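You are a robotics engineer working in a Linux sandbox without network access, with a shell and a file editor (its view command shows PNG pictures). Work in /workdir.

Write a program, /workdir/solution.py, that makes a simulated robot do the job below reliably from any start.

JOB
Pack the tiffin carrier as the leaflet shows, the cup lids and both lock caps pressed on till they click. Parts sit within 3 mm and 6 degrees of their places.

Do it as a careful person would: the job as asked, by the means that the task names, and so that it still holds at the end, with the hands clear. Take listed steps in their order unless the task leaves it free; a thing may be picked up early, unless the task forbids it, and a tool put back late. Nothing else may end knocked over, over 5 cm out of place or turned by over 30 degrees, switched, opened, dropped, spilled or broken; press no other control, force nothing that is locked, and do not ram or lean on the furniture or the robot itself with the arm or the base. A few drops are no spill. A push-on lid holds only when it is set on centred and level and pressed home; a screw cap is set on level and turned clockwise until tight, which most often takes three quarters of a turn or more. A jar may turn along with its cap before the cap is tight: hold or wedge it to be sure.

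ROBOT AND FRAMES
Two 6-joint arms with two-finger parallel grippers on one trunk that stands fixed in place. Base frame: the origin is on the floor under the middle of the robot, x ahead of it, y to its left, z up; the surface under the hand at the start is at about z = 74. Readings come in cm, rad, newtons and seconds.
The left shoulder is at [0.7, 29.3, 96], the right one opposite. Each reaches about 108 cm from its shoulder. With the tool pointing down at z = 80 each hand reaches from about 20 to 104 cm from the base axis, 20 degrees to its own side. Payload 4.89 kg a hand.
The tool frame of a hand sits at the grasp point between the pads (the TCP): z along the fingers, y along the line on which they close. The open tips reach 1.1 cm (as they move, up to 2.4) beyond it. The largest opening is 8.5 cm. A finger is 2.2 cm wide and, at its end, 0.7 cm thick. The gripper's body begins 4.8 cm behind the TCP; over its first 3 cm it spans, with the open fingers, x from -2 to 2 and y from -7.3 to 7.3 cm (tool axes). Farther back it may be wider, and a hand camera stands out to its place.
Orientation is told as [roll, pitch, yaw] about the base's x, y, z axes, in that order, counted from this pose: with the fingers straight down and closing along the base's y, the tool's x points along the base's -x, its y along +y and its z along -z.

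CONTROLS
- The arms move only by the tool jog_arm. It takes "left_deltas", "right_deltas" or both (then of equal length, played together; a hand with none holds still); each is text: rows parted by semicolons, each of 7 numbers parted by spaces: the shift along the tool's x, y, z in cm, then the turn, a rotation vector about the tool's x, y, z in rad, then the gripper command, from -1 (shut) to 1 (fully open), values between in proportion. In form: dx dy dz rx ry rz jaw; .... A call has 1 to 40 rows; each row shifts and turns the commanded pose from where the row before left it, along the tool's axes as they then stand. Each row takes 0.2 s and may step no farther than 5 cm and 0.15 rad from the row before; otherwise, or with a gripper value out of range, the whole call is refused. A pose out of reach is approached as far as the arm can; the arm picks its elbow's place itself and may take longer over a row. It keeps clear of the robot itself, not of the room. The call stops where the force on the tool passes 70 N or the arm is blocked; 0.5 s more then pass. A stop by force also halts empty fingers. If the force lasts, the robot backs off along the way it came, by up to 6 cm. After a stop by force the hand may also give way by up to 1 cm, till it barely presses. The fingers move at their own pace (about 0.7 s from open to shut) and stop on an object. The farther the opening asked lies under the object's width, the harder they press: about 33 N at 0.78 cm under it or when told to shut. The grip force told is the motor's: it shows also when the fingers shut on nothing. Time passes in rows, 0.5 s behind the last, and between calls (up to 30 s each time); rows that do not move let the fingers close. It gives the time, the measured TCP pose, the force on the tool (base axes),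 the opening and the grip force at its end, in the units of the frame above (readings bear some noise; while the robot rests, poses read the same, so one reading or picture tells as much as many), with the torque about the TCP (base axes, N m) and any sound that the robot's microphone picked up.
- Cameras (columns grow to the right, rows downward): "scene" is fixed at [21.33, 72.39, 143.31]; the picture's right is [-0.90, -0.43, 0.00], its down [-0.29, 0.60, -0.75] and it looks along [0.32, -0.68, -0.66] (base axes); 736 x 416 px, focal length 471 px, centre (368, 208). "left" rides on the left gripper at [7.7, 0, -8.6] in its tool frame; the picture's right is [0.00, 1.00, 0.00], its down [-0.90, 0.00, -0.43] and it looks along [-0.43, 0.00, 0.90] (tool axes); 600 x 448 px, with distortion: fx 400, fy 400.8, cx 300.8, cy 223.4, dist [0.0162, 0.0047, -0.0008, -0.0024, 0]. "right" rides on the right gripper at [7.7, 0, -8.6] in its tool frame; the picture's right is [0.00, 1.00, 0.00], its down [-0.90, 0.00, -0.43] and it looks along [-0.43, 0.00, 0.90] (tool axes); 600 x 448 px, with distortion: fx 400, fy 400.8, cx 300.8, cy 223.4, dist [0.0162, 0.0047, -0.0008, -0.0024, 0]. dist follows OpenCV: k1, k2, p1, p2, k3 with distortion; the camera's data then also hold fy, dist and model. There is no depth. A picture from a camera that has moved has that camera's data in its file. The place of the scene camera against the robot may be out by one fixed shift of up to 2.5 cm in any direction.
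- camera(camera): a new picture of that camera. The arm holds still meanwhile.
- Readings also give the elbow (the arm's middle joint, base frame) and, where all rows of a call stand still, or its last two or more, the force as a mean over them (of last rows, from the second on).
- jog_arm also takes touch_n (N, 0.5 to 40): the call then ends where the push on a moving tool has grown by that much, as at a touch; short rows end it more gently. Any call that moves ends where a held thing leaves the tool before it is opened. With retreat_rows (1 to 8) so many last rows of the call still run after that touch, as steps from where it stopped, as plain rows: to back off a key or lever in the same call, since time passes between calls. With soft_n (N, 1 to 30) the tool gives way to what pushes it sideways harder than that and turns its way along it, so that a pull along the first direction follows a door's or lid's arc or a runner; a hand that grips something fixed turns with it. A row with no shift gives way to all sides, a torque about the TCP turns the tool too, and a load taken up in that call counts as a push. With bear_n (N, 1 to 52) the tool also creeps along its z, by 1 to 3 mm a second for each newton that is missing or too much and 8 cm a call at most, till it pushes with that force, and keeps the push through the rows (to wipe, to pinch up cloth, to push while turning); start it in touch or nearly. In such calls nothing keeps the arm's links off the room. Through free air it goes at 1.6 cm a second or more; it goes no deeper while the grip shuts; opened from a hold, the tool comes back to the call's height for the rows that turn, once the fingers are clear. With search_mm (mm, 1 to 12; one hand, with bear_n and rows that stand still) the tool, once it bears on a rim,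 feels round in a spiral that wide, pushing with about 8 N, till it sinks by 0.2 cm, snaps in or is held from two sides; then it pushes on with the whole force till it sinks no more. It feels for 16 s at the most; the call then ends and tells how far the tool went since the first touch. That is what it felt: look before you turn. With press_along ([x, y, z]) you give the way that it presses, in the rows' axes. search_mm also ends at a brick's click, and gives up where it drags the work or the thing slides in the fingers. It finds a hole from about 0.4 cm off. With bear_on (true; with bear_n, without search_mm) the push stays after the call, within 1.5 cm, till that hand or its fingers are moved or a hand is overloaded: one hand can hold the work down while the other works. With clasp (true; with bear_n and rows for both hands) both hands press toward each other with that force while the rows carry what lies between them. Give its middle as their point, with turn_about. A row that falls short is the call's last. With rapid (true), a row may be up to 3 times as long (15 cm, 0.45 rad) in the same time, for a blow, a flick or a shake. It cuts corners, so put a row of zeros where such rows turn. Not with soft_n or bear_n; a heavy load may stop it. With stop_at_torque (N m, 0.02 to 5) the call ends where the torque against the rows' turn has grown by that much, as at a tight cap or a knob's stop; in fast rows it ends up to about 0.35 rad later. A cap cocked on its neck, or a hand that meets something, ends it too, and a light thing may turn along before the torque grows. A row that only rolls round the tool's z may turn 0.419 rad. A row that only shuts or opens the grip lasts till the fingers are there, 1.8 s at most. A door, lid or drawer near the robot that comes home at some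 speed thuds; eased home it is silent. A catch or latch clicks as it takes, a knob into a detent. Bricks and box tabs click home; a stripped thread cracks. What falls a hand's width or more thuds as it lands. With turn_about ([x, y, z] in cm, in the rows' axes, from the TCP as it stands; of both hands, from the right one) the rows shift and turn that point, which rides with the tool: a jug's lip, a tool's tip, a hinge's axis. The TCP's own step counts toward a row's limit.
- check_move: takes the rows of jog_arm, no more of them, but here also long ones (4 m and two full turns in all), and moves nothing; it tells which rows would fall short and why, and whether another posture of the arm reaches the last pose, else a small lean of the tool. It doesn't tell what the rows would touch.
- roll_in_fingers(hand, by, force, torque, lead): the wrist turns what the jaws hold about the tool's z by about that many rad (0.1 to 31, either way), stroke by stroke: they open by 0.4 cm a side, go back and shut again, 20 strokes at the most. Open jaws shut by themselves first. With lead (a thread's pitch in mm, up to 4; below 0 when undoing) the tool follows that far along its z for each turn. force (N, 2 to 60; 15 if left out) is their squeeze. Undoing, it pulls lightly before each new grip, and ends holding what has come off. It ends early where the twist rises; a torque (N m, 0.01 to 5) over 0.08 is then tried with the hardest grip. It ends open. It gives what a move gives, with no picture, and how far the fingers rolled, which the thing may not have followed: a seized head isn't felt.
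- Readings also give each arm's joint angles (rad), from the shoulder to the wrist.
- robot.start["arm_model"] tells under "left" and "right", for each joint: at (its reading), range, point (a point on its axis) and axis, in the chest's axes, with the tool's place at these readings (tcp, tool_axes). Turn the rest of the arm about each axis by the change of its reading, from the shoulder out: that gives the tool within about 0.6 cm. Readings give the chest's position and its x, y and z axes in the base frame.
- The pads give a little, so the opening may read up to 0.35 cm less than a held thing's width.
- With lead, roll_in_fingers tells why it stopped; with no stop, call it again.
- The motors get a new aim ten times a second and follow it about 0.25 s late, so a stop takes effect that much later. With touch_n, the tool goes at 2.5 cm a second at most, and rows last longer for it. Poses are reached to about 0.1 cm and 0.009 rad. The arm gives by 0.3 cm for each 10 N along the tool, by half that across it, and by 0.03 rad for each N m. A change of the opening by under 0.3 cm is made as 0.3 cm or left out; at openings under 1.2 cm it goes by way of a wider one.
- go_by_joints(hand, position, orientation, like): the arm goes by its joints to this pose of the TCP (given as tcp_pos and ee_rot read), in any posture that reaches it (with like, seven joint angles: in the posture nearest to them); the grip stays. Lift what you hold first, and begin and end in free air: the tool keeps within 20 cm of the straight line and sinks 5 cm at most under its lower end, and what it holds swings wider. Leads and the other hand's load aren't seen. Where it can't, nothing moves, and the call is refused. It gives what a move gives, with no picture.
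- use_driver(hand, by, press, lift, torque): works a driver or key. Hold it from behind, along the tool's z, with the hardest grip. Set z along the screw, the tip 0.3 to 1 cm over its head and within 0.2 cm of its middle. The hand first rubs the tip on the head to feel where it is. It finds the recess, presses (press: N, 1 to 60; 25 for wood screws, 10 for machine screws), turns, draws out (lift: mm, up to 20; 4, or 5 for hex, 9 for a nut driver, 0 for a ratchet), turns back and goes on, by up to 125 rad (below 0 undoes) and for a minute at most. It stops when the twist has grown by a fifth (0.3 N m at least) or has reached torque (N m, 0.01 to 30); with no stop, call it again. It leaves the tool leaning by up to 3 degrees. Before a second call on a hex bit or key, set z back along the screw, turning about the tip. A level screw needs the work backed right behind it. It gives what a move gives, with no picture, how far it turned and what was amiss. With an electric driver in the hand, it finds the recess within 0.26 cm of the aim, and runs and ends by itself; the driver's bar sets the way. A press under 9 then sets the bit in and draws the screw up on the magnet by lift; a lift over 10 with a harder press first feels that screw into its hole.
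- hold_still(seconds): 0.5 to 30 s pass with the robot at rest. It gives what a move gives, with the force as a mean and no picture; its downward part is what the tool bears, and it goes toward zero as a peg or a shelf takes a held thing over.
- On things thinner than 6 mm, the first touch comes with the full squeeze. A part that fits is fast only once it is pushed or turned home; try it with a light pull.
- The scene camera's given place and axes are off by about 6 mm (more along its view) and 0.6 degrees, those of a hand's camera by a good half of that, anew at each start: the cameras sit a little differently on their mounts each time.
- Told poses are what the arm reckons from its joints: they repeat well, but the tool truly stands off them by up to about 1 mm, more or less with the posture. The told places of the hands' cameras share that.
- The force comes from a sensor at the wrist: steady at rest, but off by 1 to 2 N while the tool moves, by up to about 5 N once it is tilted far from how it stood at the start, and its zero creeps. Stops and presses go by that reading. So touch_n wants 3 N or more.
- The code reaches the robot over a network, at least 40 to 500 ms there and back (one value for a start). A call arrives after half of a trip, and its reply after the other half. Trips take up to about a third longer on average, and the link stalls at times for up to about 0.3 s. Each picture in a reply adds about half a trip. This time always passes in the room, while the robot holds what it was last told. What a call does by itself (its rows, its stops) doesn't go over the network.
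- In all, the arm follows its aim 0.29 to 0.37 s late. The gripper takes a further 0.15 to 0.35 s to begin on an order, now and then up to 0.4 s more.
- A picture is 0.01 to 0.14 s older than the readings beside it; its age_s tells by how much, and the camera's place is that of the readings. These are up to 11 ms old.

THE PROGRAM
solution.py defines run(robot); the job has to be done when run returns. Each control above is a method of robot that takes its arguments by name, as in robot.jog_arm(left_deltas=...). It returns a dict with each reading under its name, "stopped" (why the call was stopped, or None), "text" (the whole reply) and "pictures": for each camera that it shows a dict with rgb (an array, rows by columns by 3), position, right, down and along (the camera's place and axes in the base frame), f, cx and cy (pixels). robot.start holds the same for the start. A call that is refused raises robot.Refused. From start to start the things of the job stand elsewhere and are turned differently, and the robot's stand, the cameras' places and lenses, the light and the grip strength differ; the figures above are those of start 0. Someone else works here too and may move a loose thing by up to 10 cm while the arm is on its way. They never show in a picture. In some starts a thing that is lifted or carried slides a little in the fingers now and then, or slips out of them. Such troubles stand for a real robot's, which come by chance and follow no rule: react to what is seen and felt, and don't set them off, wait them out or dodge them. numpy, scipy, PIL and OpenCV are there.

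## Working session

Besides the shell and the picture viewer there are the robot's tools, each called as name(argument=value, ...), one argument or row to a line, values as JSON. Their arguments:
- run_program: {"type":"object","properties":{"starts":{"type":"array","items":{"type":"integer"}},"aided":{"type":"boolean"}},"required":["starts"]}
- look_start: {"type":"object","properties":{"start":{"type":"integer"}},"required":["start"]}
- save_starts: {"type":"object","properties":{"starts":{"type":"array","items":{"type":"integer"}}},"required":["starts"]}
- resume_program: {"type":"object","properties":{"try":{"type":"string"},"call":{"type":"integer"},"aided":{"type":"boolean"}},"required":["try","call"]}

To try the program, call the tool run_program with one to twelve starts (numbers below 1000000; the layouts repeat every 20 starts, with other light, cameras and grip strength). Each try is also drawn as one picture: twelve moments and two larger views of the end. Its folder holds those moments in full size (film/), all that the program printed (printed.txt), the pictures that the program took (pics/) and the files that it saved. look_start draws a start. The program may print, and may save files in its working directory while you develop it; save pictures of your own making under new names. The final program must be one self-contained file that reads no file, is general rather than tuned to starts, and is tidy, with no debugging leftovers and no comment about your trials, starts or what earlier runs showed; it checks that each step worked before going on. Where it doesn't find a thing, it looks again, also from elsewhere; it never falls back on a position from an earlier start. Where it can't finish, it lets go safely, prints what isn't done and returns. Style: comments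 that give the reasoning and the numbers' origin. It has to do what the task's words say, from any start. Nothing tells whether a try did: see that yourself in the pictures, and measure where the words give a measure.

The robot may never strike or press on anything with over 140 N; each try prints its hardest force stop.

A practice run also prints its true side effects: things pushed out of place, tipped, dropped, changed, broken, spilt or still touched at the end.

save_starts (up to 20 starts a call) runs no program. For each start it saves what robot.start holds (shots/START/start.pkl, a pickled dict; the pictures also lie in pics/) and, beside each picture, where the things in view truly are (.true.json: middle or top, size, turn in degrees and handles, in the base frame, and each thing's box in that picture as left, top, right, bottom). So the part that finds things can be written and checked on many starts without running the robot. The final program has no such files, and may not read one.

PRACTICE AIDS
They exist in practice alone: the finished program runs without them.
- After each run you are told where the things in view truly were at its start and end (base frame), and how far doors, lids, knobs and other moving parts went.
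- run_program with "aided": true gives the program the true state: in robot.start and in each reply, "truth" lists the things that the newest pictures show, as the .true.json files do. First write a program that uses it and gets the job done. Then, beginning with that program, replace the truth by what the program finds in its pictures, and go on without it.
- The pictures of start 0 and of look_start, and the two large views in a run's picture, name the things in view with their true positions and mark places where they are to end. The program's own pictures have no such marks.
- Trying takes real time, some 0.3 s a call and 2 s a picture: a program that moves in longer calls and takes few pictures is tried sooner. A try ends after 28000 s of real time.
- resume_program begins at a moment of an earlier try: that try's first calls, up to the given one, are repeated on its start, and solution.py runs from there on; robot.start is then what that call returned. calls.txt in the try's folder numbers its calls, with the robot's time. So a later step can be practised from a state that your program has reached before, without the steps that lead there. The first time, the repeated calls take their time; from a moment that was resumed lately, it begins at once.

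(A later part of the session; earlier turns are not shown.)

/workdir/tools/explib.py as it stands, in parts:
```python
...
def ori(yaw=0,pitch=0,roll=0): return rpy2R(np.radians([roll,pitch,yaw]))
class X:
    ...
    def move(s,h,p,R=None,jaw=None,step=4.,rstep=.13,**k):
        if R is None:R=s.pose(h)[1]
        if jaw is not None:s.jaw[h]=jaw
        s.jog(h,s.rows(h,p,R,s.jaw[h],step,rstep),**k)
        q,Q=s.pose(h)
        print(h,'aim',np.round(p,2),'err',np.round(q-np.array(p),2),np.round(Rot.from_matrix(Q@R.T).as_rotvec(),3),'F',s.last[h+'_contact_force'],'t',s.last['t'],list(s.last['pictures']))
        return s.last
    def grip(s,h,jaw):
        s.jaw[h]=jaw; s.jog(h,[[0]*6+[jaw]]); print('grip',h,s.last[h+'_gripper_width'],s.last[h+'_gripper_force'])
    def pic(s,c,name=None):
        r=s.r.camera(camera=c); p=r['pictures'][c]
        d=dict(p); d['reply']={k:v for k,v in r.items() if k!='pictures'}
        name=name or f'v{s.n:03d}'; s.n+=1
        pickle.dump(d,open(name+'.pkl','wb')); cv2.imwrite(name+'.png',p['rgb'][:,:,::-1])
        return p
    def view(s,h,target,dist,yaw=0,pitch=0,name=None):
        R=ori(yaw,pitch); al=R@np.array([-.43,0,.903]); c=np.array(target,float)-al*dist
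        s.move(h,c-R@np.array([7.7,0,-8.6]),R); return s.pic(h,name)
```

run_program(
  starts=[0],
  aided=true,
)

```text
start 0: the program ran to its end; ended at 9 s after 9 calls; force stops 0; side effects: none; picture: runs/002_start0/film.png
truly, at the start (base frame, cm): tiffin frame middle [69.5, -9.5, 84.4], turned -90.0 degrees; green tiffin tier middle [75.8, 35.0, 77.6], turned -22.0 degrees; cream tiffin tier middle [73.5, 9.0, 77.6], turned 0.0 degrees; pink tiffin tier middle [73.5, -28.0, 77.6], turned 0.0 degrees; dhal cup middle [60.5, 30.0, 76.5], turned -90.0 degrees; dhal cup middle [60.5, 21.5, 76.5], turned -90.0 degrees; roti parcel middle [57.5, 7.3, 76.6], turned 105.0 degrees; roti parcel middle [58.1, 43.8, 75.6], turned -123.0 degrees; vadai fritter middle [47.4, -25.7, 75.1], turned -90.0 degrees; vadai fritter middle [48.3, -41.0, 75.6], turned 12.0 degrees; vadai fritter middle [54.8, -25.1, 76.1], turned 36.0 degrees; vadai fritter middle [56.0, -40.7, 76.1], turned 155.0 degrees; tiffin cover middle [74.5, -45.3, 76.6], turned -90.0 degrees; tiffin handle middle [54.5, -9.5, 78.8], turned -90.0 degrees; orange cup lid middle [53.3, 30.0, 75.8], turned -90.0 degrees; orange cup lid middle [53.3, 21.0, 75.8], turned -90.0 degrees
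truly, at the end (base frame, cm): tiffin frame middle [69.5, -9.5, 84.4], turned -90.0 degrees; green tiffin tier middle [75.8, 35.0, 77.6], turned -22.0 degrees; cream tiffin tier middle [73.5, 9.0, 77.6], turned 0.0 degrees; pink tiffin tier middle [73.5, -28.0, 77.6], turned 0.0 degrees; dhal cup middle [60.5, 30.0, 76.5], turned -90.0 degrees; dhal cup middle [60.5, 21.5, 76.5], turned -90.0 degrees; roti parcel middle [57.5, 7.3, 76.6], turned 105.0 degrees; roti parcel middle [58.1, 43.8, 75.6], turned -123.0 degrees; vadai fritter middle [47.4, -25.7, 75.1], turned -90.0 degrees; vadai fritter middle [48.3, -41.0, 75.6], turned 12.0 degrees; vadai fritter middle [54.8, -25.1, 76.1], turned 36.0 degrees; vadai fritter middle [56.0, -40.7, 76.1], turned 155.0 degrees; tiffin cover middle [74.5, -45.3, 76.6], turned -90.0 degrees; tiffin handle middle [54.5, -9.5, 78.8], turned -90.0 degrees; orange cup lid middle [53.3, 30.0, 75.8], turned -90.0 degrees; orange cup lid middle [53.3, 21.0, 75.8], turned -90.0 degrees
02  0.   -0.04] [-0.003 -0.     0.002] F [-0.5, -0.7, -0.7] t 2.1 []
t: 2.1
left_tcp_pos: [55.02, 30.0, 111.96]
left_ee_rot: [-0.003, 0.0, 0.002]
left_contact_force: [-0.5, -0.7, -0.7]
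left_ft_torque: [0.1, -0.07, 0.0]
left_gripper_width: 8.53
left_gripper_force: 0.1
left_joint angles: [-0.031, -0.012, 0.0, 1.642, 1.63, 1.567, -0.03]
left_elbow: [5.5, 41.31, 138.49]
right_tcp_pos: [52.39, -40.95, 106.83]
right_ee_rot: [0.0, 0.0, 0.002]
right_contact_force: [0.0, 0.1, -0.4]
right_ft_torque: [-0.02, 0.01, -0.01]
right_gripper_width: 8.53
right_gripper_force: 0.1
right_joint angles: [-0.271, -0.096, 0.0, 1.854, 1.756, 1.571, -0.271]
right_elbow: [2.19, -40.2, 138.3]
left joints allow a turn about the tool's z of: [2.967, -2.967]
chest position: [0.0, 0.0, 95.99]
chest axes: [[1.0, 0.0001, 0.0], [-0.0001, 1.0, 0.0], [0.0, 0.0, 1.0]]
dict_keys(['stopped', 'text', 't', 'left_tcp_pos', 'left_ee_rot', 'left_contact_force', 'left_ft_torque', 'left_gripper_width', 'left_gripper_force', 'left_joint angles', 'left_elbow', 'right_tcp_pos', 'right_ee_rot', 'right_contact_force', 'right_ft_torque', 'right_gripper_width', 'right_gripper_force', 'right_joint angles', 'right_elbow', "left joints allow a turn about the tool's z of", 'chest position', 'chest axes', 'truth', 'pictures'])
right aim [ 60 -25 112] err [ 0.03  0.07 -0.01] [-0.003  0.002  0.   ] F [0.3, -0.1, -0.1] t 3.8 []
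right aim [ 72.22 -20.   108.2 ] err [-0.01 -0.08  0.02] [ 0.002  0.    -0.001] F [-0.4, 0.3, 0.1] t 5.3 []
right aim [ 84.56 -28.   104.01] err [ 0.04 -0.01  0.03] [ 0.003 -0.002  0.001] F [-0.3, 0.6, -0.6] t 7.0 []
right aim [ 84.56 -12.   104.01] err [-0.06 -0.01 -0.13] [-0.004 -0.002 -0.003] F [-0.3, 0.2, -0.7] t 8.9 []
t: 8.9
left_tcp_pos: [55.03, 29.97, 111.99]
left_ee_rot: [0.0, 0.002, 0.002]
left_contact_force: [-0.1, -0.1, 0.0]
left_ft_torque: [0.02, -0.01, 0.0]
left_gripper_width: 8.53
left_gripper_force: 0.0
left_joint angles: [-0.028, -0.01, 0.0, 1.641, 1.628, 1.571, -0.028]
left_elbow: [5.6, 41.3, 138.51]
right_tcp_pos: [84.5, -12.01, 103.88]
right_ee_rot: [-0.004, -0.438, -0.001]
right_contact_force: [-0.3, 0.2, -0.7]
right_ft_torque: [-0.03, -0.08, 0.0]
right_gripper_width: 8.53
right_gripper_force: 0.0
right_joint angles: [0.234, 0.654, 0.0, 1.122, 2.203, 1.674, 0.215]
right_elbow: [31.0, -35.3, 129.71]
right joints allow a turn about the tool's z of: [2.793, -3.142]
chest position: [0.0, -0.01, 95.99]
chest axes: [[1.0, 0.0001, 0.0], [-0.0001, 1.0, 0.0001], [0.0, -0.0001, 1.0]]
```

```bash
cd /workdir; ls -R runs/002_start0; cat runs/002_start0/calls.txt
```

```text
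runs/002_start0:
calls.txt
film
film.png
leaf0.pkl
leaf0.png
leaf1.pkl
leaf1.png
leaf2.pkl
leaf2.png
pics
printed.txt
sc.pkl
sc.png
solution.py

runs/002_start0/film:
00_0s.png
01_0s.png
02_5s.png
03_5s.png
04_5s.png
05_5s.png
06_9s.png
07_9s.png
08_9s.png
09_9s.png
10_9s.png
11_9s.png

runs/002_start0/pics:
000_left.json
000_left.png
000_right.json
000_right.png
000_scene.json
000_scene.png
005_right.json
005_right.png
007_right.json
007_right.png
009_right.json
009_right.png
010_scene.json
010_scene.png
1 2.1 s jog_arm
2 3.8 s jog_arm
3 5.3 s jog_arm
4 5.4 s camera
5 7.0 s jog_arm
6 7.1 s camera
7 8.9 s jog_arm
8 9.1 s camera
9 9.2 s camera
```

View /workdir/runs/002_start0/film.png

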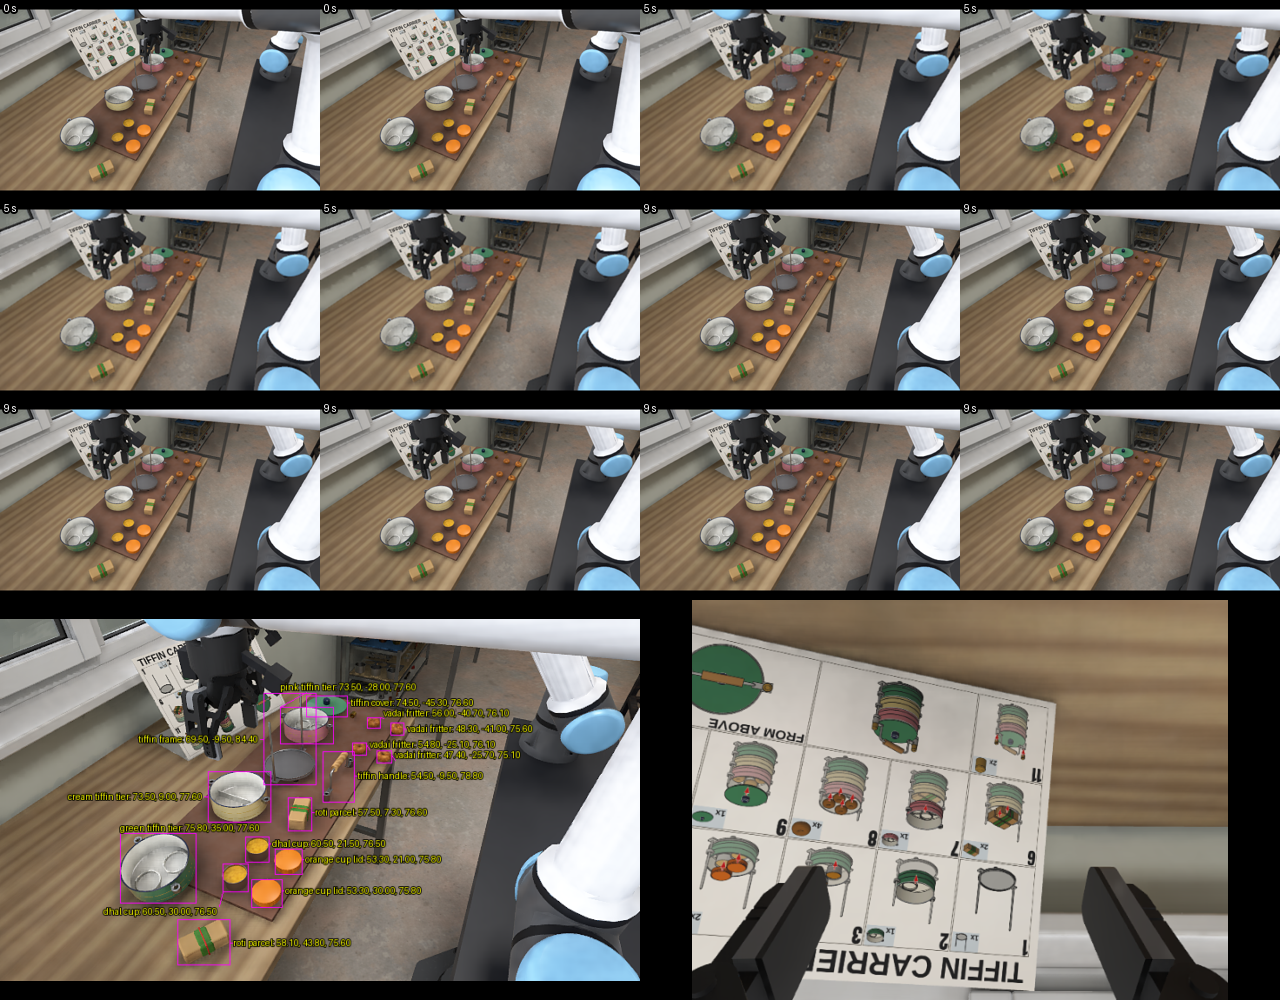

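```bash
cd /workdir; python3 -c "
from PIL import Image
for n in ['leaf0','leaf1','leaf2']:
    Image.open(f'runs/002_start0/{n}.png').rotate(180).resize((1500,1120),Image.LANCZOS).save(f'out/{n}.png')
"
```

```text
(no output)
```

View /workdir/out/leaf1.png

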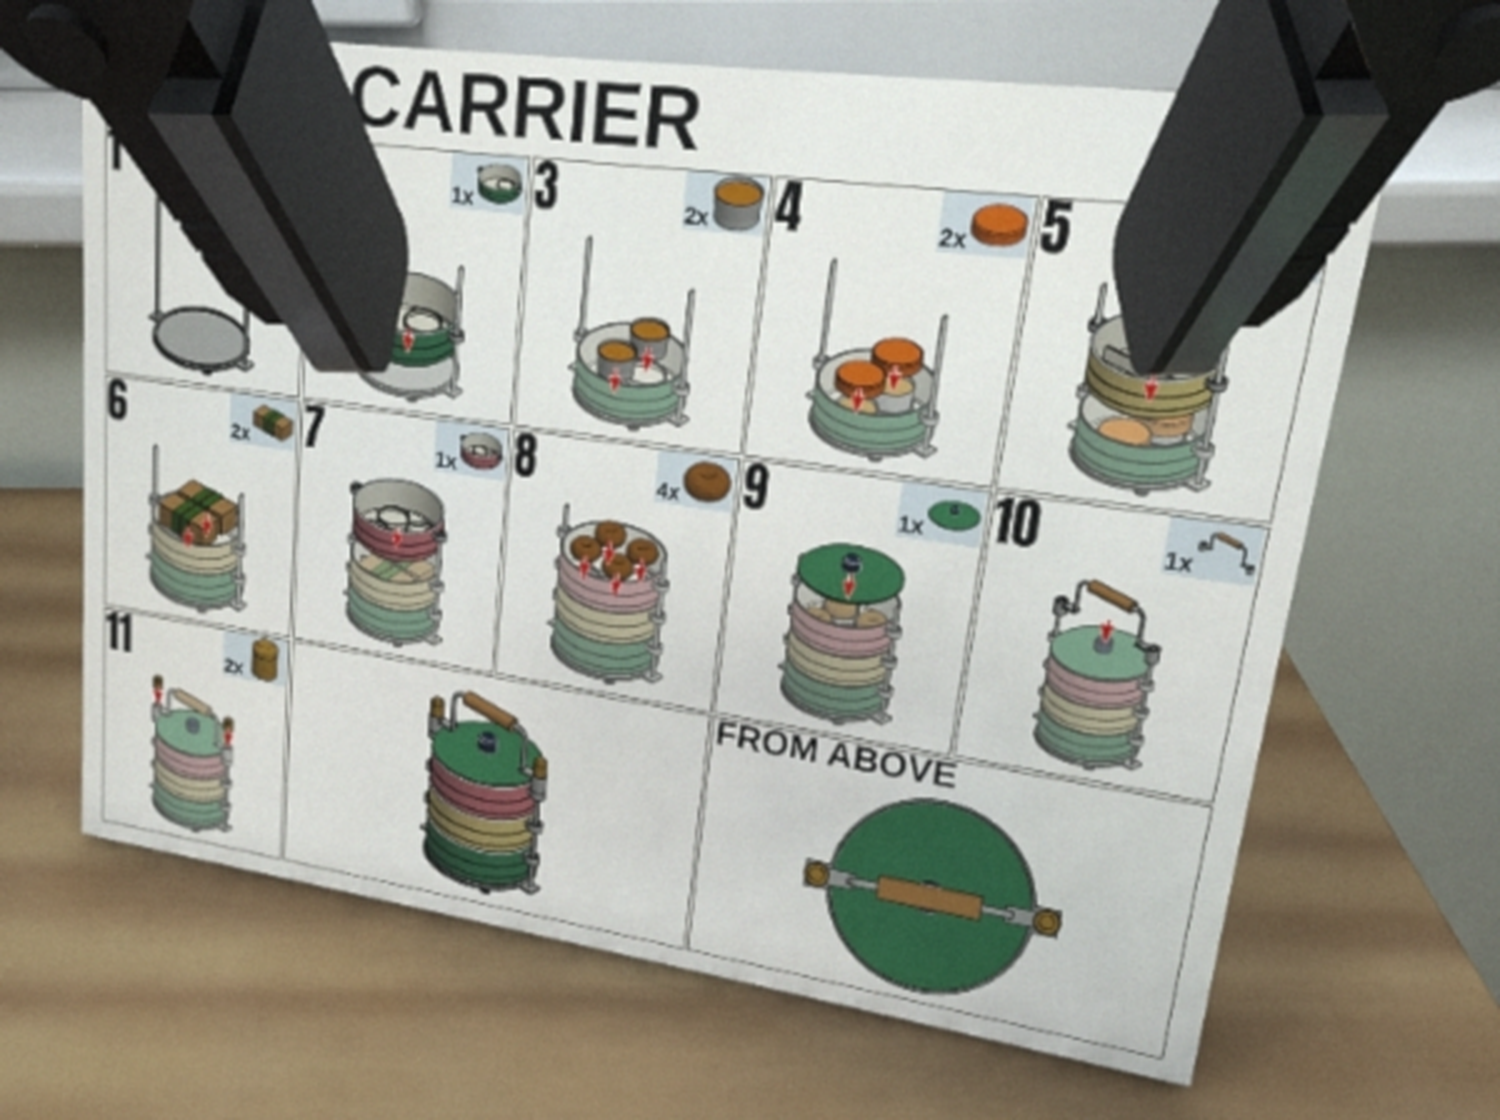

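```bash
cd /workdir; cat > tools/e2.py <<'E'
def run(robot):
    x=X(robot)
    x.move('left',[55,40,112],ori())
    h='right'
    x.view(h,[73.5,-28,77],22,0,25.5,'pink_top')
    x.view(h,[73.5,-28,77],22,0,-15,'pink_obl')
    x.view(h,[74.5,-45.3,77],22,0,25.5,'cover_top')
    x.view(h,[74.5,-45.3,77],22,0,-30,'cover_obl')
    x.view(h,[63.5,-43.5,75.5],15,0,0,'cap1_a')
    x.view(h,[63.5,-43.5,75.5],15,90,-20,'cap1_b')
    x.view(h,[63.5,-43.5,75.5],15,-90,-20,'cap1_c')
    x.view(h,[52,-41,76],17,0,0,'vadai_a')
    x.view(h,[52,-41,76],17,90,-30,'vadai_b')
    x.move(h,[50,-30,100],ori())
    x.view(h,[54.5,-9.5,79],21,0,0,'handle_a')
    x.view(h,[54.5,-9.5,79],21,0,-40,'handle_b')
    x.move(h,[55,-9.5,104],ori())
    x.view(h,[69.5,-9.5,76],36,0,25.5,'frame_top')
    x.view(h,[69.5,-9.5,86],28,0,-25,'frame_obl')
    x.view(h,[69.5,-17.5,92],16,0,-35,'rodtip')
    x.move(h,[55,-35,110],ori())
    h='left'
    x.view(h,[73.5,9,77],24,0,25.5,'cream_top')
    x.view(h,[73.5,9,77],22,-70,-25,'cream_obl')
    x.view(h,[75.8,35,77],22,0,25.5,'green_top')
    x.view(h,[75.8,35,77],22,0,-25,'green_obl')
    x.view(h,[57,25.5,76],18,0,25.5,'cups_top')
    x.view(h,[57,25.5,76],18,0,-30,'cups_obl')
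    x.view(h,[58.1,43.8,76],17,0,-10,'roti')
E
cat tools/explib.py tools/e2.py > solution.py
```

```text
(no output)
```

run_program(
  starts=[0],
  aided=true,
)

```text
start 0: the program ran to its end; ended at 67 s after 46 calls; force stops 0; side effects: none; picture: runs/003_start0/film.png
truly, at the start (base frame, cm): tiffin frame middle [69.5, -9.5, 84.4], turned -90.0 degrees; green tiffin tier middle [75.8, 35.0, 77.6], turned -22.0 degrees; cream tiffin tier middle [73.5, 9.0, 77.6], turned 0.0 degrees; pink tiffin tier middle [73.5, -28.0, 77.6], turned 0.0 degrees; dhal cup middle [60.5, 30.0, 76.5], turned -90.0 degrees; dhal cup middle [60.5, 21.5, 76.5], turned -90.0 degrees; roti parcel middle [57.5, 7.3, 76.6], turned 105.0 degrees; roti parcel middle [58.1, 43.8, 75.6], turned -123.0 degrees; vadai fritter middle [47.4, -25.7, 75.1], turned -90.0 degrees; vadai fritter middle [48.3, -41.0, 75.6], turned 12.0 degrees; vadai fritter middle [54.8, -25.1, 76.1], turned 36.0 degrees; vadai fritter middle [56.0, -40.7, 76.1], turned 155.0 degrees; tiffin cover middle [74.5, -45.3, 76.6], turned -90.0 degrees; tiffin handle middle [54.5, -9.5, 78.8], turned -90.0 degrees; orange cup lid middle [53.3, 30.0, 75.8], turned -90.0 degrees; orange cup lid middle [53.3, 21.0, 75.8], turned -90.0 degrees
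truly, at the end (base frame, cm): tiffin frame middle [69.5, -9.5, 84.4], turned -90.0 degrees; green tiffin tier middle [75.8, 35.0, 77.6], turned -22.0 degrees; cream tiffin tier middle [73.5, 9.0, 77.6], turned 0.0 degrees; pink tiffin tier middle [73.5, -28.0, 77.6], turned 0.0 degrees; dhal cup middle [60.5, 30.0, 76.5], turned -90.0 degrees; roti parcel middle [57.5, 7.3, 76.6], turned 105.0 degrees; roti parcel middle [58.1, 43.8, 75.6], turned -123.0 degrees; vadai fritter middle [47.4, -25.7, 75.1], turned -90.0 degrees; vadai fritter middle [48.3, -41.0, 75.6], turned 12.0 degrees; vadai fritter middle [54.8, -25.1, 76.1], turned 36.0 degrees; vadai fritter middle [56.0, -40.7, 76.1], turned 155.0 degrees; tiffin cover middle [74.5, -45.3, 76.6], turned -90.0 degrees; tiffin handle middle [54.5, -9.5, 78.8], turned -90.0 degrees; orange cup lid middle [53.3, 30.0, 75.8], turned -90.0 degrees; brass lock cap middle [60.8, -52.5, 75.8], turned 117.0 degrees; brass lock cap middle [63.9, -43.3, 75.8], turned 128.0 degrees
02] [-0.003  0.002  0.003] F [-0.2, -0.6, 0.4] t 5.0 []
right aim [ 68.88 -28.    87.43] err [-0.03  0.01 -0.01] [ 0.002 -0.    -0.001] F [0.3, 0.7, -0.7] t 7.1 []
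right aim [ 77.76 -45.3   87.93] err [-0.05 -0.03  0.08] [ 0.004 -0.003 -0.004] F [0.1, -0.3, 0.7] t 9.2 []
right aim [ 67.34 -45.3   85.88] err [-0.03  0.05 -0.02] [-0.004 -0.003  0.002] F [-0.3, 0.1, -0.5] t 11.7 []
right aim [ 64.75 -43.5   80.45] err [-0.01 -0.03 -0.07] [-0.002  0.002  0.003] F [0.0, 0.2, 0.0] t 13.7 []
right aim [ 63.5  -44.02  80.57] err [ 0.01 -0.01  0.06] [-0.     0.    -0.005] F [-0.4, 0.3, 0.0] t 17.1 []
right aim [ 63.5  -42.98  80.57] err [ 0.03  0.02 -0.07] [-0.002  0.005 -0.002] F [-0.1, -0.6, -0.1] t 23.1 []
right aim [ 52.39 -41.    82.75] err [-0.03 -0.01  0.04] [ 0.001 -0.002  0.002] F [0.3, 0.5, -0.4] t 26.6 []
right aim [ 52.   -44.04  82.04] err [-0.02 -0.   -0.05] [ 0.002 -0.003 -0.001] F [-0.6, 0.1, -0.1] t 30.1 []
right aim [ 50 -30 100] err [ 0.07  0.05 -0.03] [-0.003  0.    -0.007] F [0.6, 0.0, -0.9] t 33.6 []
right aim [53.17 -9.5  89.36] err [-0.12  0.05  0.06] [-0.002  0.004  0.002] F [0.0, -0.6, 0.1] t 35.5 []
right aim [46.82 -9.5  86.08] err [-0.05 -0.02  0.12] [0.007 0.003 0.006] F [-0.5, -0.3, -0.3] t 37.6 []
right aim [ 55.   -9.5 104. ] err [-0.1   0.   -0.02] [ 0.002 -0.002  0.   ] F [-0.7, -0.5, 0.0] t 39.9 []
right aim [ 72.77  -9.5  100.93] err [-0.01 -0.02  0.08] [-0.005 -0.009 -0.002] F [-0.5, -0.8, 0.6] t 41.6 []
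right aim [58.52 -9.5  99.29] err [ 0.03 -0.06  0.02] [ 0.002  0.008 -0.001] F [-0.2, 0.7, -0.5] t 44.0 []
right aim [ 66.82 -17.5   97.26] err [-0.02  0.    0.05] [0.002 0.004 0.001] F [-0.4, 0.3, -0.4] t 45.5 []
right aim [ 55 -35 110] err [-0.08  0.02  0.01] [ 0.002 -0.01  -0.003] F [-0.1, -0.2, 0.0] t 47.8 []
left aim [76.76  9.   89.93] err [-0.02 -0.09 -0.1 ] [-0.    -0.    -0.004] F [0.0, -0.8, -1.1] t 50.8 []
left aim [71.33 14.97 86.47] err [-0.1   0.07  0.04] [ 0.001 -0.004  0.002] F [0.5, -0.1, 0.4] t 54.1 []
left aim [79.06 35.   87.93] err [ 0.05 -0.06 -0.01] [ 0.005 -0.    -0.   ] F [-0.3, -1.1, -0.6] t 57.4 []
left aim [69.44 35.   86.47] err [0.05 0.   0.07] [ 0.002  0.003 -0.001] F [-0.2, 1.3, 0.8] t 59.8 []
left aim [60.26 25.5  82.93] err [-0.09  0.02  0.07] [ 0. -0.  0.] F [-0.2, -0.4, -1.2] t 62.1 []
left aim [53.14 25.5  82.61] err [-0.02  0.06  0.03] [-0.006  0.006 -0.003] F [-0.4, 1.1, 1.5] t 64.6 []
left aim [57.31 43.8  82.72] err [-0.01 -0.01  0.05] [-0.004 -0.006  0.001] F [-0.7, 0.5, 0.3] t 66.5 []
```

```bash
cd /workdir; cat > tools/mont.py <<'E'
import sys
from PIL import Image, ImageDraw
# mont.py out cols scale files...
out,cols,sc=sys.argv[1],int(sys.argv[2]),float(sys.argv[3]); fs=sys.argv[4:]
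ims=[Image.open(f).convert('RGB') for f in fs]
w=int(max(i.width for i in ims)*sc);h=int(max(i.height for i in ims)*sc)
W=Image.new('RGB',(w*cols,h*((len(ims)+cols-1)//cols)))
for k,(i,f) in enumerate(zip(ims,fs)):
    i=i.resize((int(i.width*sc),int(i.height*sc)),Image.LANCZOS); ImageDraw.Draw(i).text((3,3),f[-36:],fill=(255,255,0))
    W.paste(i,((k%cols)*w,(k//cols)*h))
W.save(out)
E
cd runs/003_start0; python3 ../../tools/mont.py ../../out/m1.png 3 1 pink_top.png pink_obl.png cover_top.png cover_obl.png cap1_a.png cap1_b.png cap1_c.png vadai_a.png vadai_b.png;  python3 ../../tools/mont.py ../../out/m2.png 3 1 handle_a.png handle_b.png frame_top.png frame_obl.png rodtip.png cream_top.png cream_obl.png green_top.png green_obl.png cups_top.png cups_obl.png roti.png; python3 -c "
import pickle
d=pickle.load(open('cap1_a.pkl','rb'))
for t in d['reply']['truth']: print(t)"
```

```text
{'name': 'tiffin frame', 'centre': [69.5, -9.5, 84.4], 'size': [17.6, 14.4, 18.9], 'yaw': -90.0, 'tilt': 0, 'foot_top_z': [75.0, 93.9]}
{'name': 'green tiffin tier', 'centre': [75.8, 35.0, 77.6], 'size': [17.8, 13.8, 5.2], 'yaw': -22.0, 'tilt': 9, 'foot_top_z': [73.5, 81.6]}
{'name': 'cream tiffin tier', 'centre': [73.5, 9.0, 77.6], 'size': [17.8, 13.8, 5.2], 'yaw': 0.0, 'tilt': 0, 'foot_top_z': [75.0, 80.2]}
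{'name': 'pink tiffin tier', 'centre': [73.5, -28.0, 77.6], 'size': [17.8, 13.8, 5.2], 'yaw': 0.0, 'tilt': 0, 'foot_top_z': [75.0, 80.2]}
{'name': 'dhal cup', 'centre': [60.5, 30.0, 76.5], 'size': [5.0, 5.0, 3.0], 'yaw': -90.0, 'tilt': 0, 'foot_top_z': [75.0, 78.0]}
{'name': 'dhal cup', 'centre': [60.5, 21.5, 76.5], 'size': [5.0, 5.0, 3.0], 'yaw': -90.0, 'tilt': 0, 'foot_top_z': [75.0, 78.0]}
{'name': 'roti parcel', 'centre': [57.5, 7.3, 76.6], 'size': [8.4, 4.0, 3.2], 'yaw': 105.0, 'tilt': 0, 'foot_top_z': [75.0, 78.2]}
{'name': 'roti parcel', 'centre': [58.1, 43.8, 75.6], 'size': [8.4, 4.0, 3.2], 'yaw': -123.0, 'tilt': 0, 'foot_top_z': [74.0, 77.2]}
{'name': 'vadai fritter', 'centre': [47.4, -25.7, 75.1], 'size': [4.2, 4.1, 2.2], 'yaw': -90.0, 'tilt': 0, 'foot_top_z': [74.0, 76.2]}
{'name': 'vadai fritter', 'centre': [48.3, -41.0, 75.6], 'size': [4.2, 4.1, 2.2], 'yaw': 12.0, 'tilt': 27, 'foot_top_z': [73.5, 77.7]}
{'name': 'vadai fritter', 'centre': [54.8, -25.1, 76.1], 'size': [4.2, 4.1, 2.2], 'yaw': 36.0, 'tilt': 0, 'foot_top_z': [75.0, 77.2]}
{'name': 'vadai fritter', 'centre': [56.0, -40.7, 76.1], 'size': [4.2, 4.1, 2.2], 'yaw': 155.0, 'tilt': 0, 'foot_top_z': [75.0, 77.2]}
{'name': 'tiffin cover', 'centre': [74.5, -45.3, 76.6], 'size': [13.8, 13.8, 3.3], 'yaw': -90.0, 'tilt': 0, 'foot_top_z': [75.0, 78.3]}
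{'name': 'tiffin handle', 'centre': [54.5, -9.5, 78.8], 'size': [17.8, 1.8, 7.7], 'yaw': -90.0, 'tilt': 0, 'foot_top_z': [75.0, 82.7]}
{'name': 'orange cup lid', 'centre': [53.3, 30.0, 75.8], 'size': [5.8, 5.8, 1.6], 'yaw': -90.0, 'tilt': 0, 'foot_top_z': [75.0, 76.5]}
{'name': 'orange cup lid', 'centre': [53.3, 21.0, 75.8], 'size': [5.8, 5.8, 1.6], 'yaw': -90.0, 'tilt': 0, 'foot_top_z': [75.0, 76.5]}
```

View /workdir/out/m1.png

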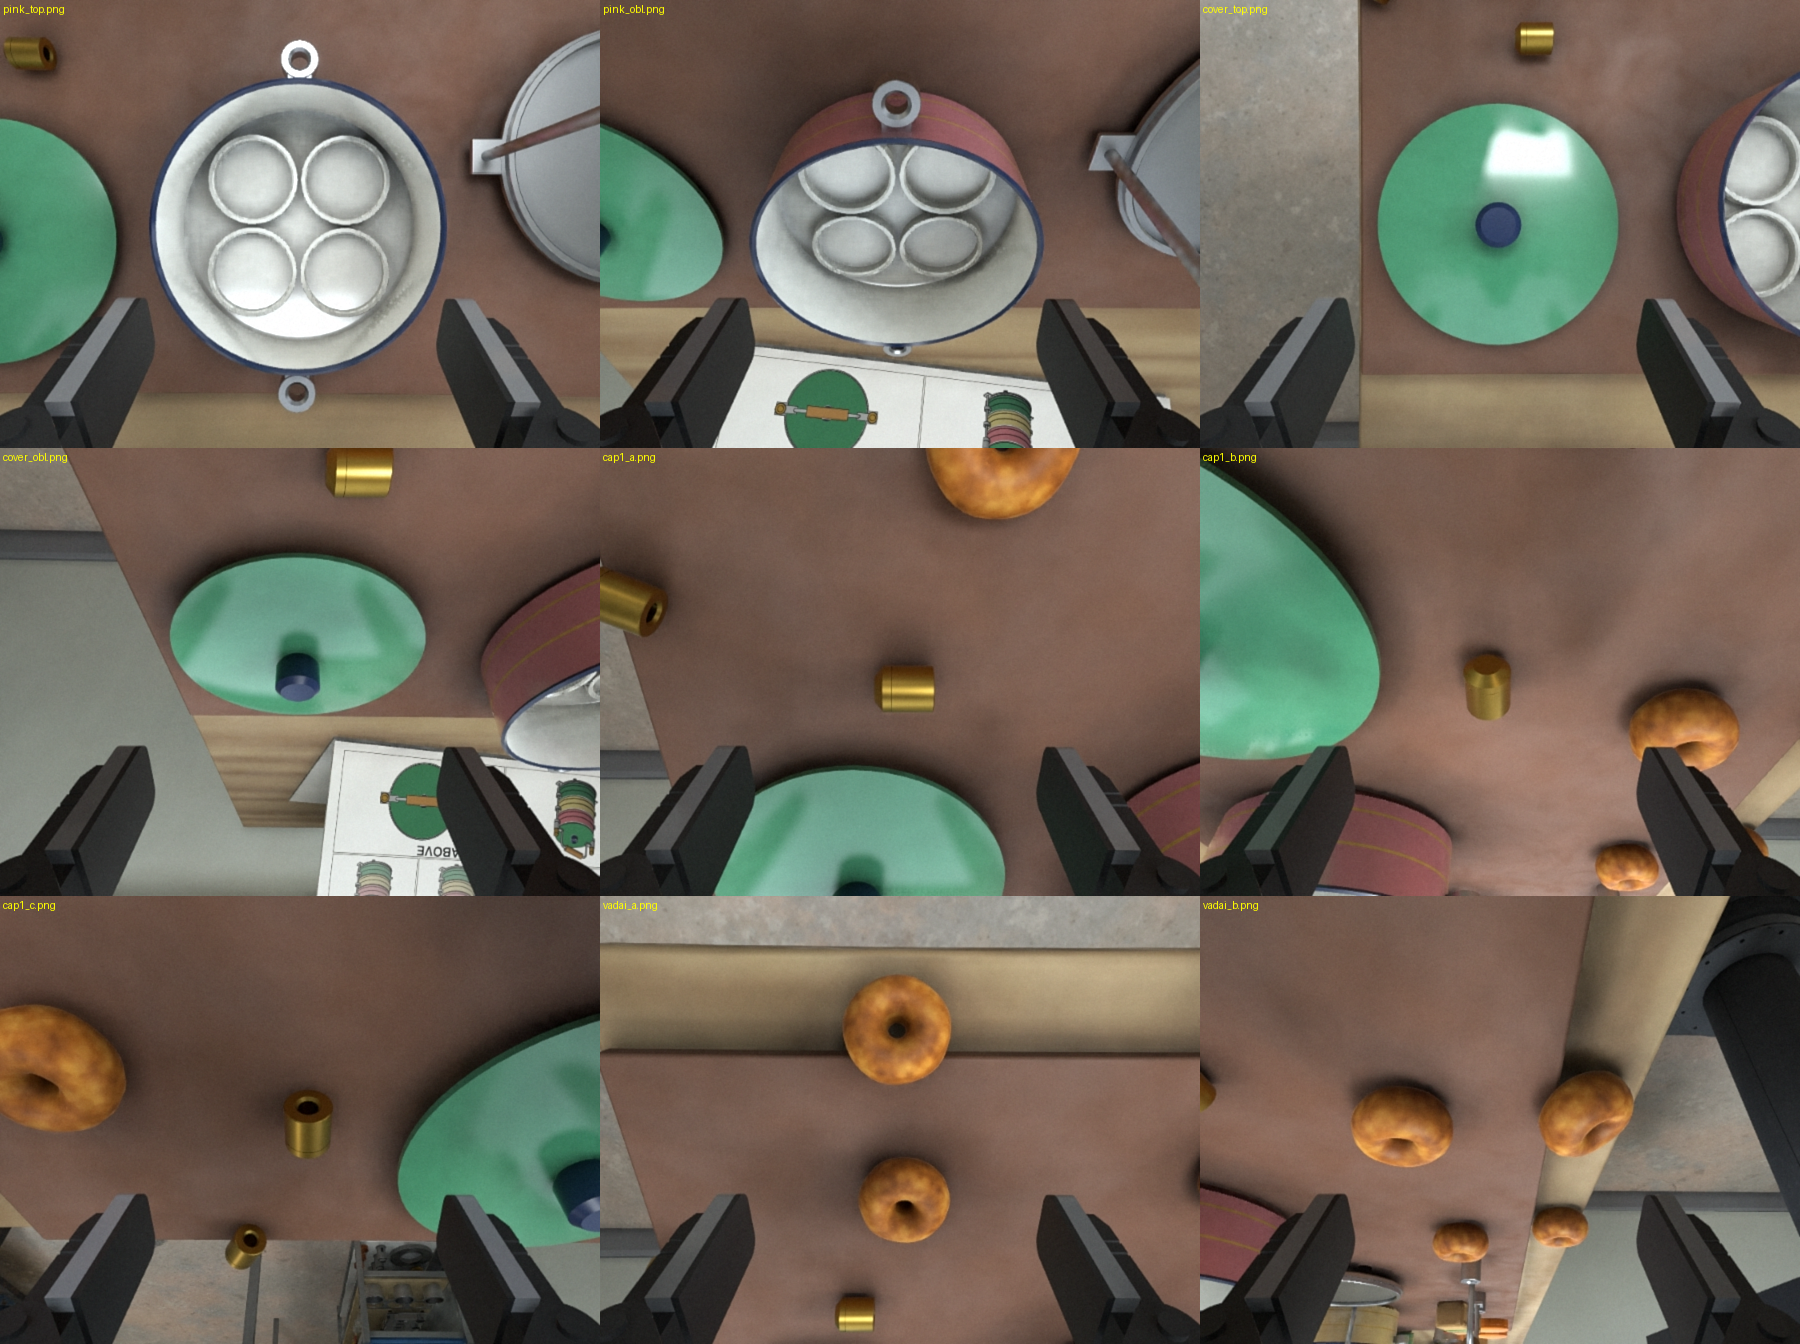

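View /workdir/out/m2.png

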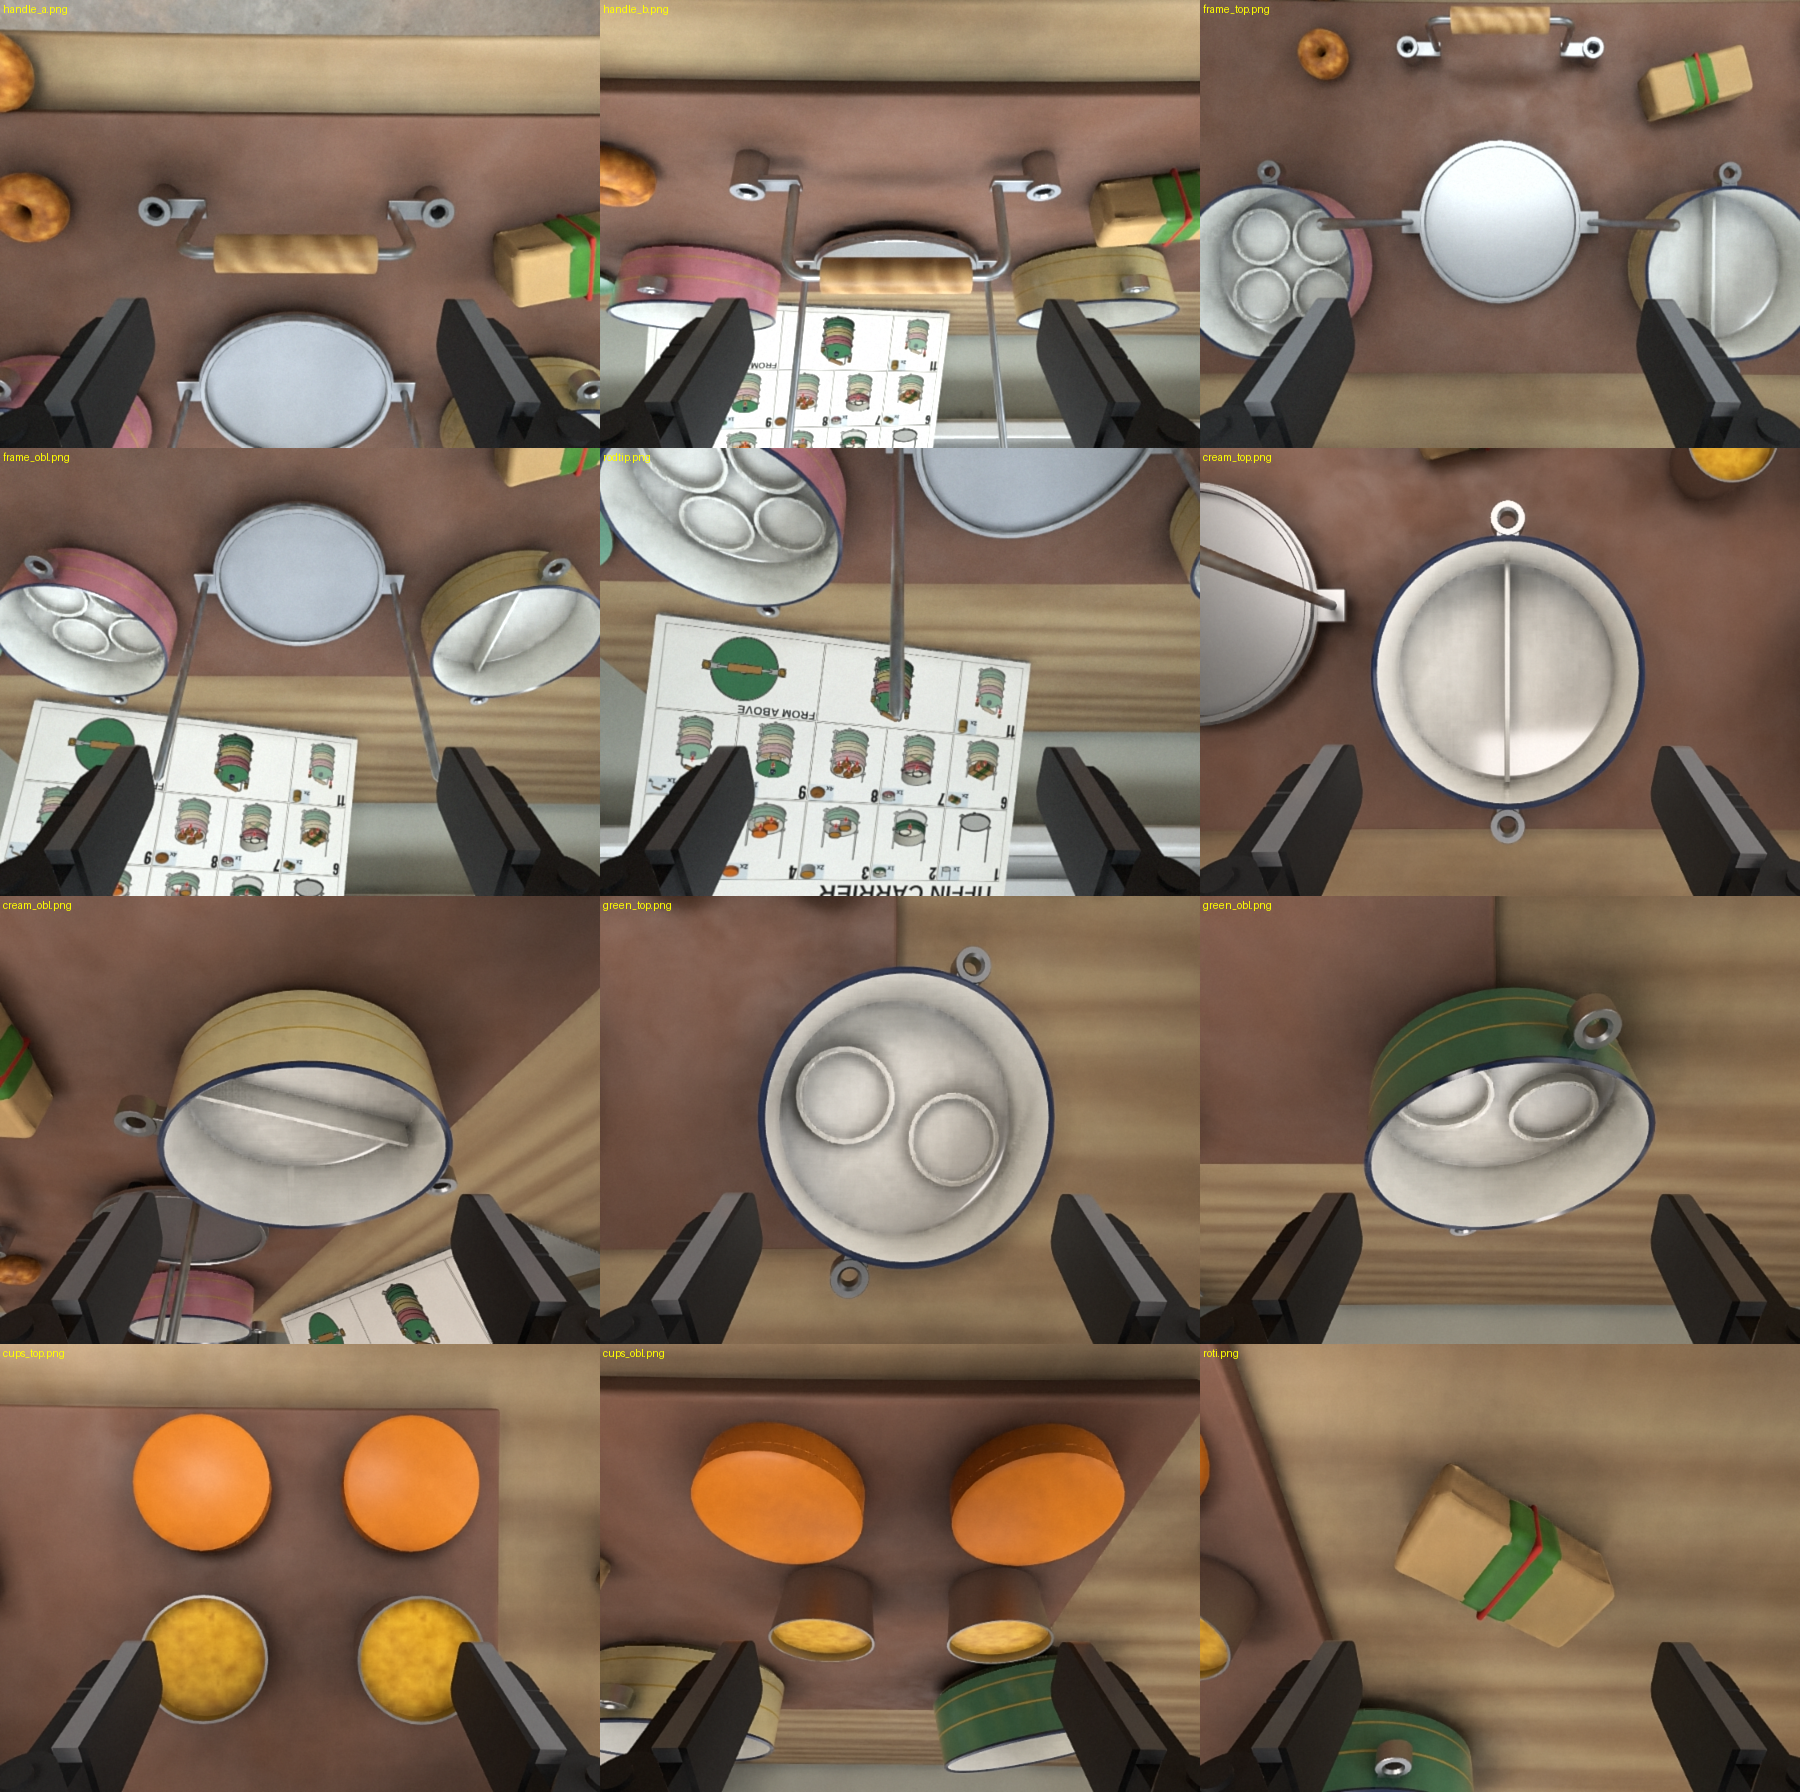

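```bash
cd /workdir; cat > tools/e3.py <<'E'
def run(robot):
    x=X(robot)
    x.move('left',[55,35,112],ori())
    x.move('right',[60,-12,102],ori())
    x.view('left',[60,-12,112],36,-90,-64.5,'g_side')
    x.grip('right',-1)
    x.move('right',[60,-12,102],ori(90))
    x.grip('right',1)
    x.view('left',[60,-12,112],36,-90,-64.5,'g_front')
    x.view('left',[60,-12,105],22,-90,-64.5,'g_front_open')
    for j in (0.4,0,-.6,-1):
        x.grip('right',j); x.grip('right',j); x.pic('left',f'g_front_{j}'); x.pic('right',f'g_own_{j}')
    x.move('right',[60,-12,102],ori(-90))
    x.view('left',[60,-12,112],36,-90,-64.5,'g_back')
    x.move('left',[55,40,112],ori())
    x.grip('right',1)
    x.move('right',[60,-20,108],ori())
E
cat tools/explib.py tools/e3.py > solution.py; python3 - <<'E'
import pickle,numpy as np
def ray(d,u,v):
    r=d['along']+d['right']*(u-d['cx'])/d['f']+d['down']*(v-d['cy'])/d['f']; return d['position'],r/np.linalg.norm(r)
d=pickle.load(open('runs/002_start0/leaf1.pkl','rb'))
# bottom corners of the leaflet on the table
for (u,v) in [(83,833),(1190,1085)]:
    p,r=ray(d,600-u/2.5,448-v/2.5); print(p+r*(74.2-p[2])/r[2])
d2=pickle.load(open('runs/002_start0/leaf2.pkl','rb'))
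E
python3 -c "
from PIL import Image
W=Image.new('RGB',(600*3,448*3))
for i,s in enumerate([1,2,3,5,8,11,13,16,19]):
    W.paste(Image.open(f'shots/{s}/pics/000_{\"left\" if i%2 else \"right\"}.png'),((i%3)*600,(i//3)*448))
W.save('out/m3.png')"
```

```text
[98.46169566 -0.93253078 74.2       ]
[ 88.53705716 -42.68824351  74.2       ]
```

run_program(
  starts=[0],
)

```text
start 0: the program ran to its end; ended at 43 s after 33 calls; force stops 0; side effects: none; picture: runs/004_start0/film.png
truly, at the start (base frame, cm): tiffin frame middle [69.5, -9.5, 84.4], turned -90.0 degrees; green tiffin tier middle [75.8, 35.0, 77.6], turned -22.0 degrees; cream tiffin tier middle [73.5, 9.0, 77.6], turned 0.0 degrees; pink tiffin tier middle [73.5, -28.0, 77.6], turned 0.0 degrees; dhal cup middle [60.5, 30.0, 76.5], turned -90.0 degrees; dhal cup middle [60.5, 21.5, 76.5], turned -90.0 degrees; roti parcel middle [57.5, 7.3, 76.6], turned 105.0 degrees; roti parcel middle [58.1, 43.8, 75.6], turned -123.0 degrees; vadai fritter middle [47.4, -25.7, 75.1], turned -90.0 degrees; vadai fritter middle [48.3, -41.0, 75.6], turned 12.0 degrees; vadai fritter middle [54.8, -25.1, 76.1], turned 36.0 degrees; vadai fritter middle [56.0, -40.7, 76.1], turned 155.0 degrees; tiffin cover middle [74.5, -45.3, 76.6], turned -90.0 degrees; tiffin handle middle [54.5, -9.5, 78.8], turned -90.0 degrees; orange cup lid middle [53.3, 30.0, 75.8], turned -90.0 degrees; orange cup lid middle [53.3, 21.0, 75.8], turned -90.0 degrees
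truly, at the end (base frame, cm): tiffin frame middle [69.5, -9.5, 84.4], turned -90.0 degrees; green tiffin tier middle [75.8, 35.0, 77.6], turned -22.0 degrees; cream tiffin tier middle [73.5, 9.0, 77.6], turned 0.0 degrees; pink tiffin tier middle [73.5, -28.0, 77.6], turned 0.0 degrees; dhal cup middle [60.5, 30.0, 76.5], turned -90.0 degrees; dhal cup middle [60.5, 21.5, 76.5], turned -90.0 degrees; roti parcel middle [57.5, 7.3, 76.6], turned 105.0 degrees; roti parcel middle [58.1, 43.8, 75.6], turned -123.0 degrees; vadai fritter middle [47.4, -25.7, 75.1], turned -90.0 degrees; vadai fritter middle [48.3, -41.0, 75.6], turned 12.0 degrees; vadai fritter middle [54.8, -25.1, 76.1], turned 36.0 degrees; vadai fritter middle [56.0, -40.7, 76.1], turned 155.0 degrees; tiffin cover middle [74.5, -45.3, 76.6], turned -90.0 degrees; tiffin handle middle [54.5, -9.5, 78.8], turned -90.0 degrees; orange cup lid middle [53.3, 30.0, 75.8], turned -90.0 degrees; orange cup lid middle [53.3, 21.0, 75.8], turned -90.0 degrees
left aim [ 55  35 112] err [0.03 0.1  0.03] [-0.003 -0.     0.002] F [-0.8, 0.2, 0.0] t 2.3 []
right aim [ 60 -12 102] err [ 0.01 -0.14  0.02] [0. 0. 0.] F [-0.1, 0.1, 0.2] t 5.4 []
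left aim [ 60.    12.93 115.27] err [-0.03 -0.04  0.01] [-0.001 -0.005 -0.004] F [0.9, -0.2, 0.0] t 9.1 []
grip right 0.0 26.4
right aim [ 60 -12 102] err [0.05 0.02 0.05] [0.002 0.002 0.   ] F [-0.1, 0.0, -0.5] t 15.3 []
grip right 8.53 0.0
left aim [ 60.    12.93 115.27] err [-0.04  0.   -0.  ] [ 0.005 -0.001 -0.002] F [1.2, -0.7, 0.0] t 18.0 []
left aim [ 60.    -1.07 108.26] err [ 0.   -0.05  0.01] [-0.     0.007  0.   ] F [0.6, -0.4, 0.2] t 19.7 []
grip right 6.01 0.0
grip right 6.01 0.0
grip right 4.32 0.1
grip right 4.32 0.0
grip right 1.72 0.1
grip right 1.72 0.1
grip right 0.0 25.0
grip right 0.0 25.2
right aim [ 60 -12 102] err [-0.03  0.15 -0.01] [-0.005 -0.003 -1.356] F [0.0, 0.4, 0.5] t 34.7 []
left aim [ 60.    12.93 115.27] err [-0.1  -0.02  0.02] [-0.001 -0.004  0.006] F [1.2, -1.1, -0.4] t 36.2 []
left aim [ 55  40 112] err [0.21 0.08 0.07] [ 0.007 -0.003 -0.002] F [-0.4, 0.0, -0.3] t 40.1 []
grip right 8.53 0.0
right aim [ 60 -20 108] err [-0.03  8.15 -6.01] [-2.000e-03 -6.000e-03 -2.929e+00] F [-0.7, -0.1, 0.3] t 42.7 []
```

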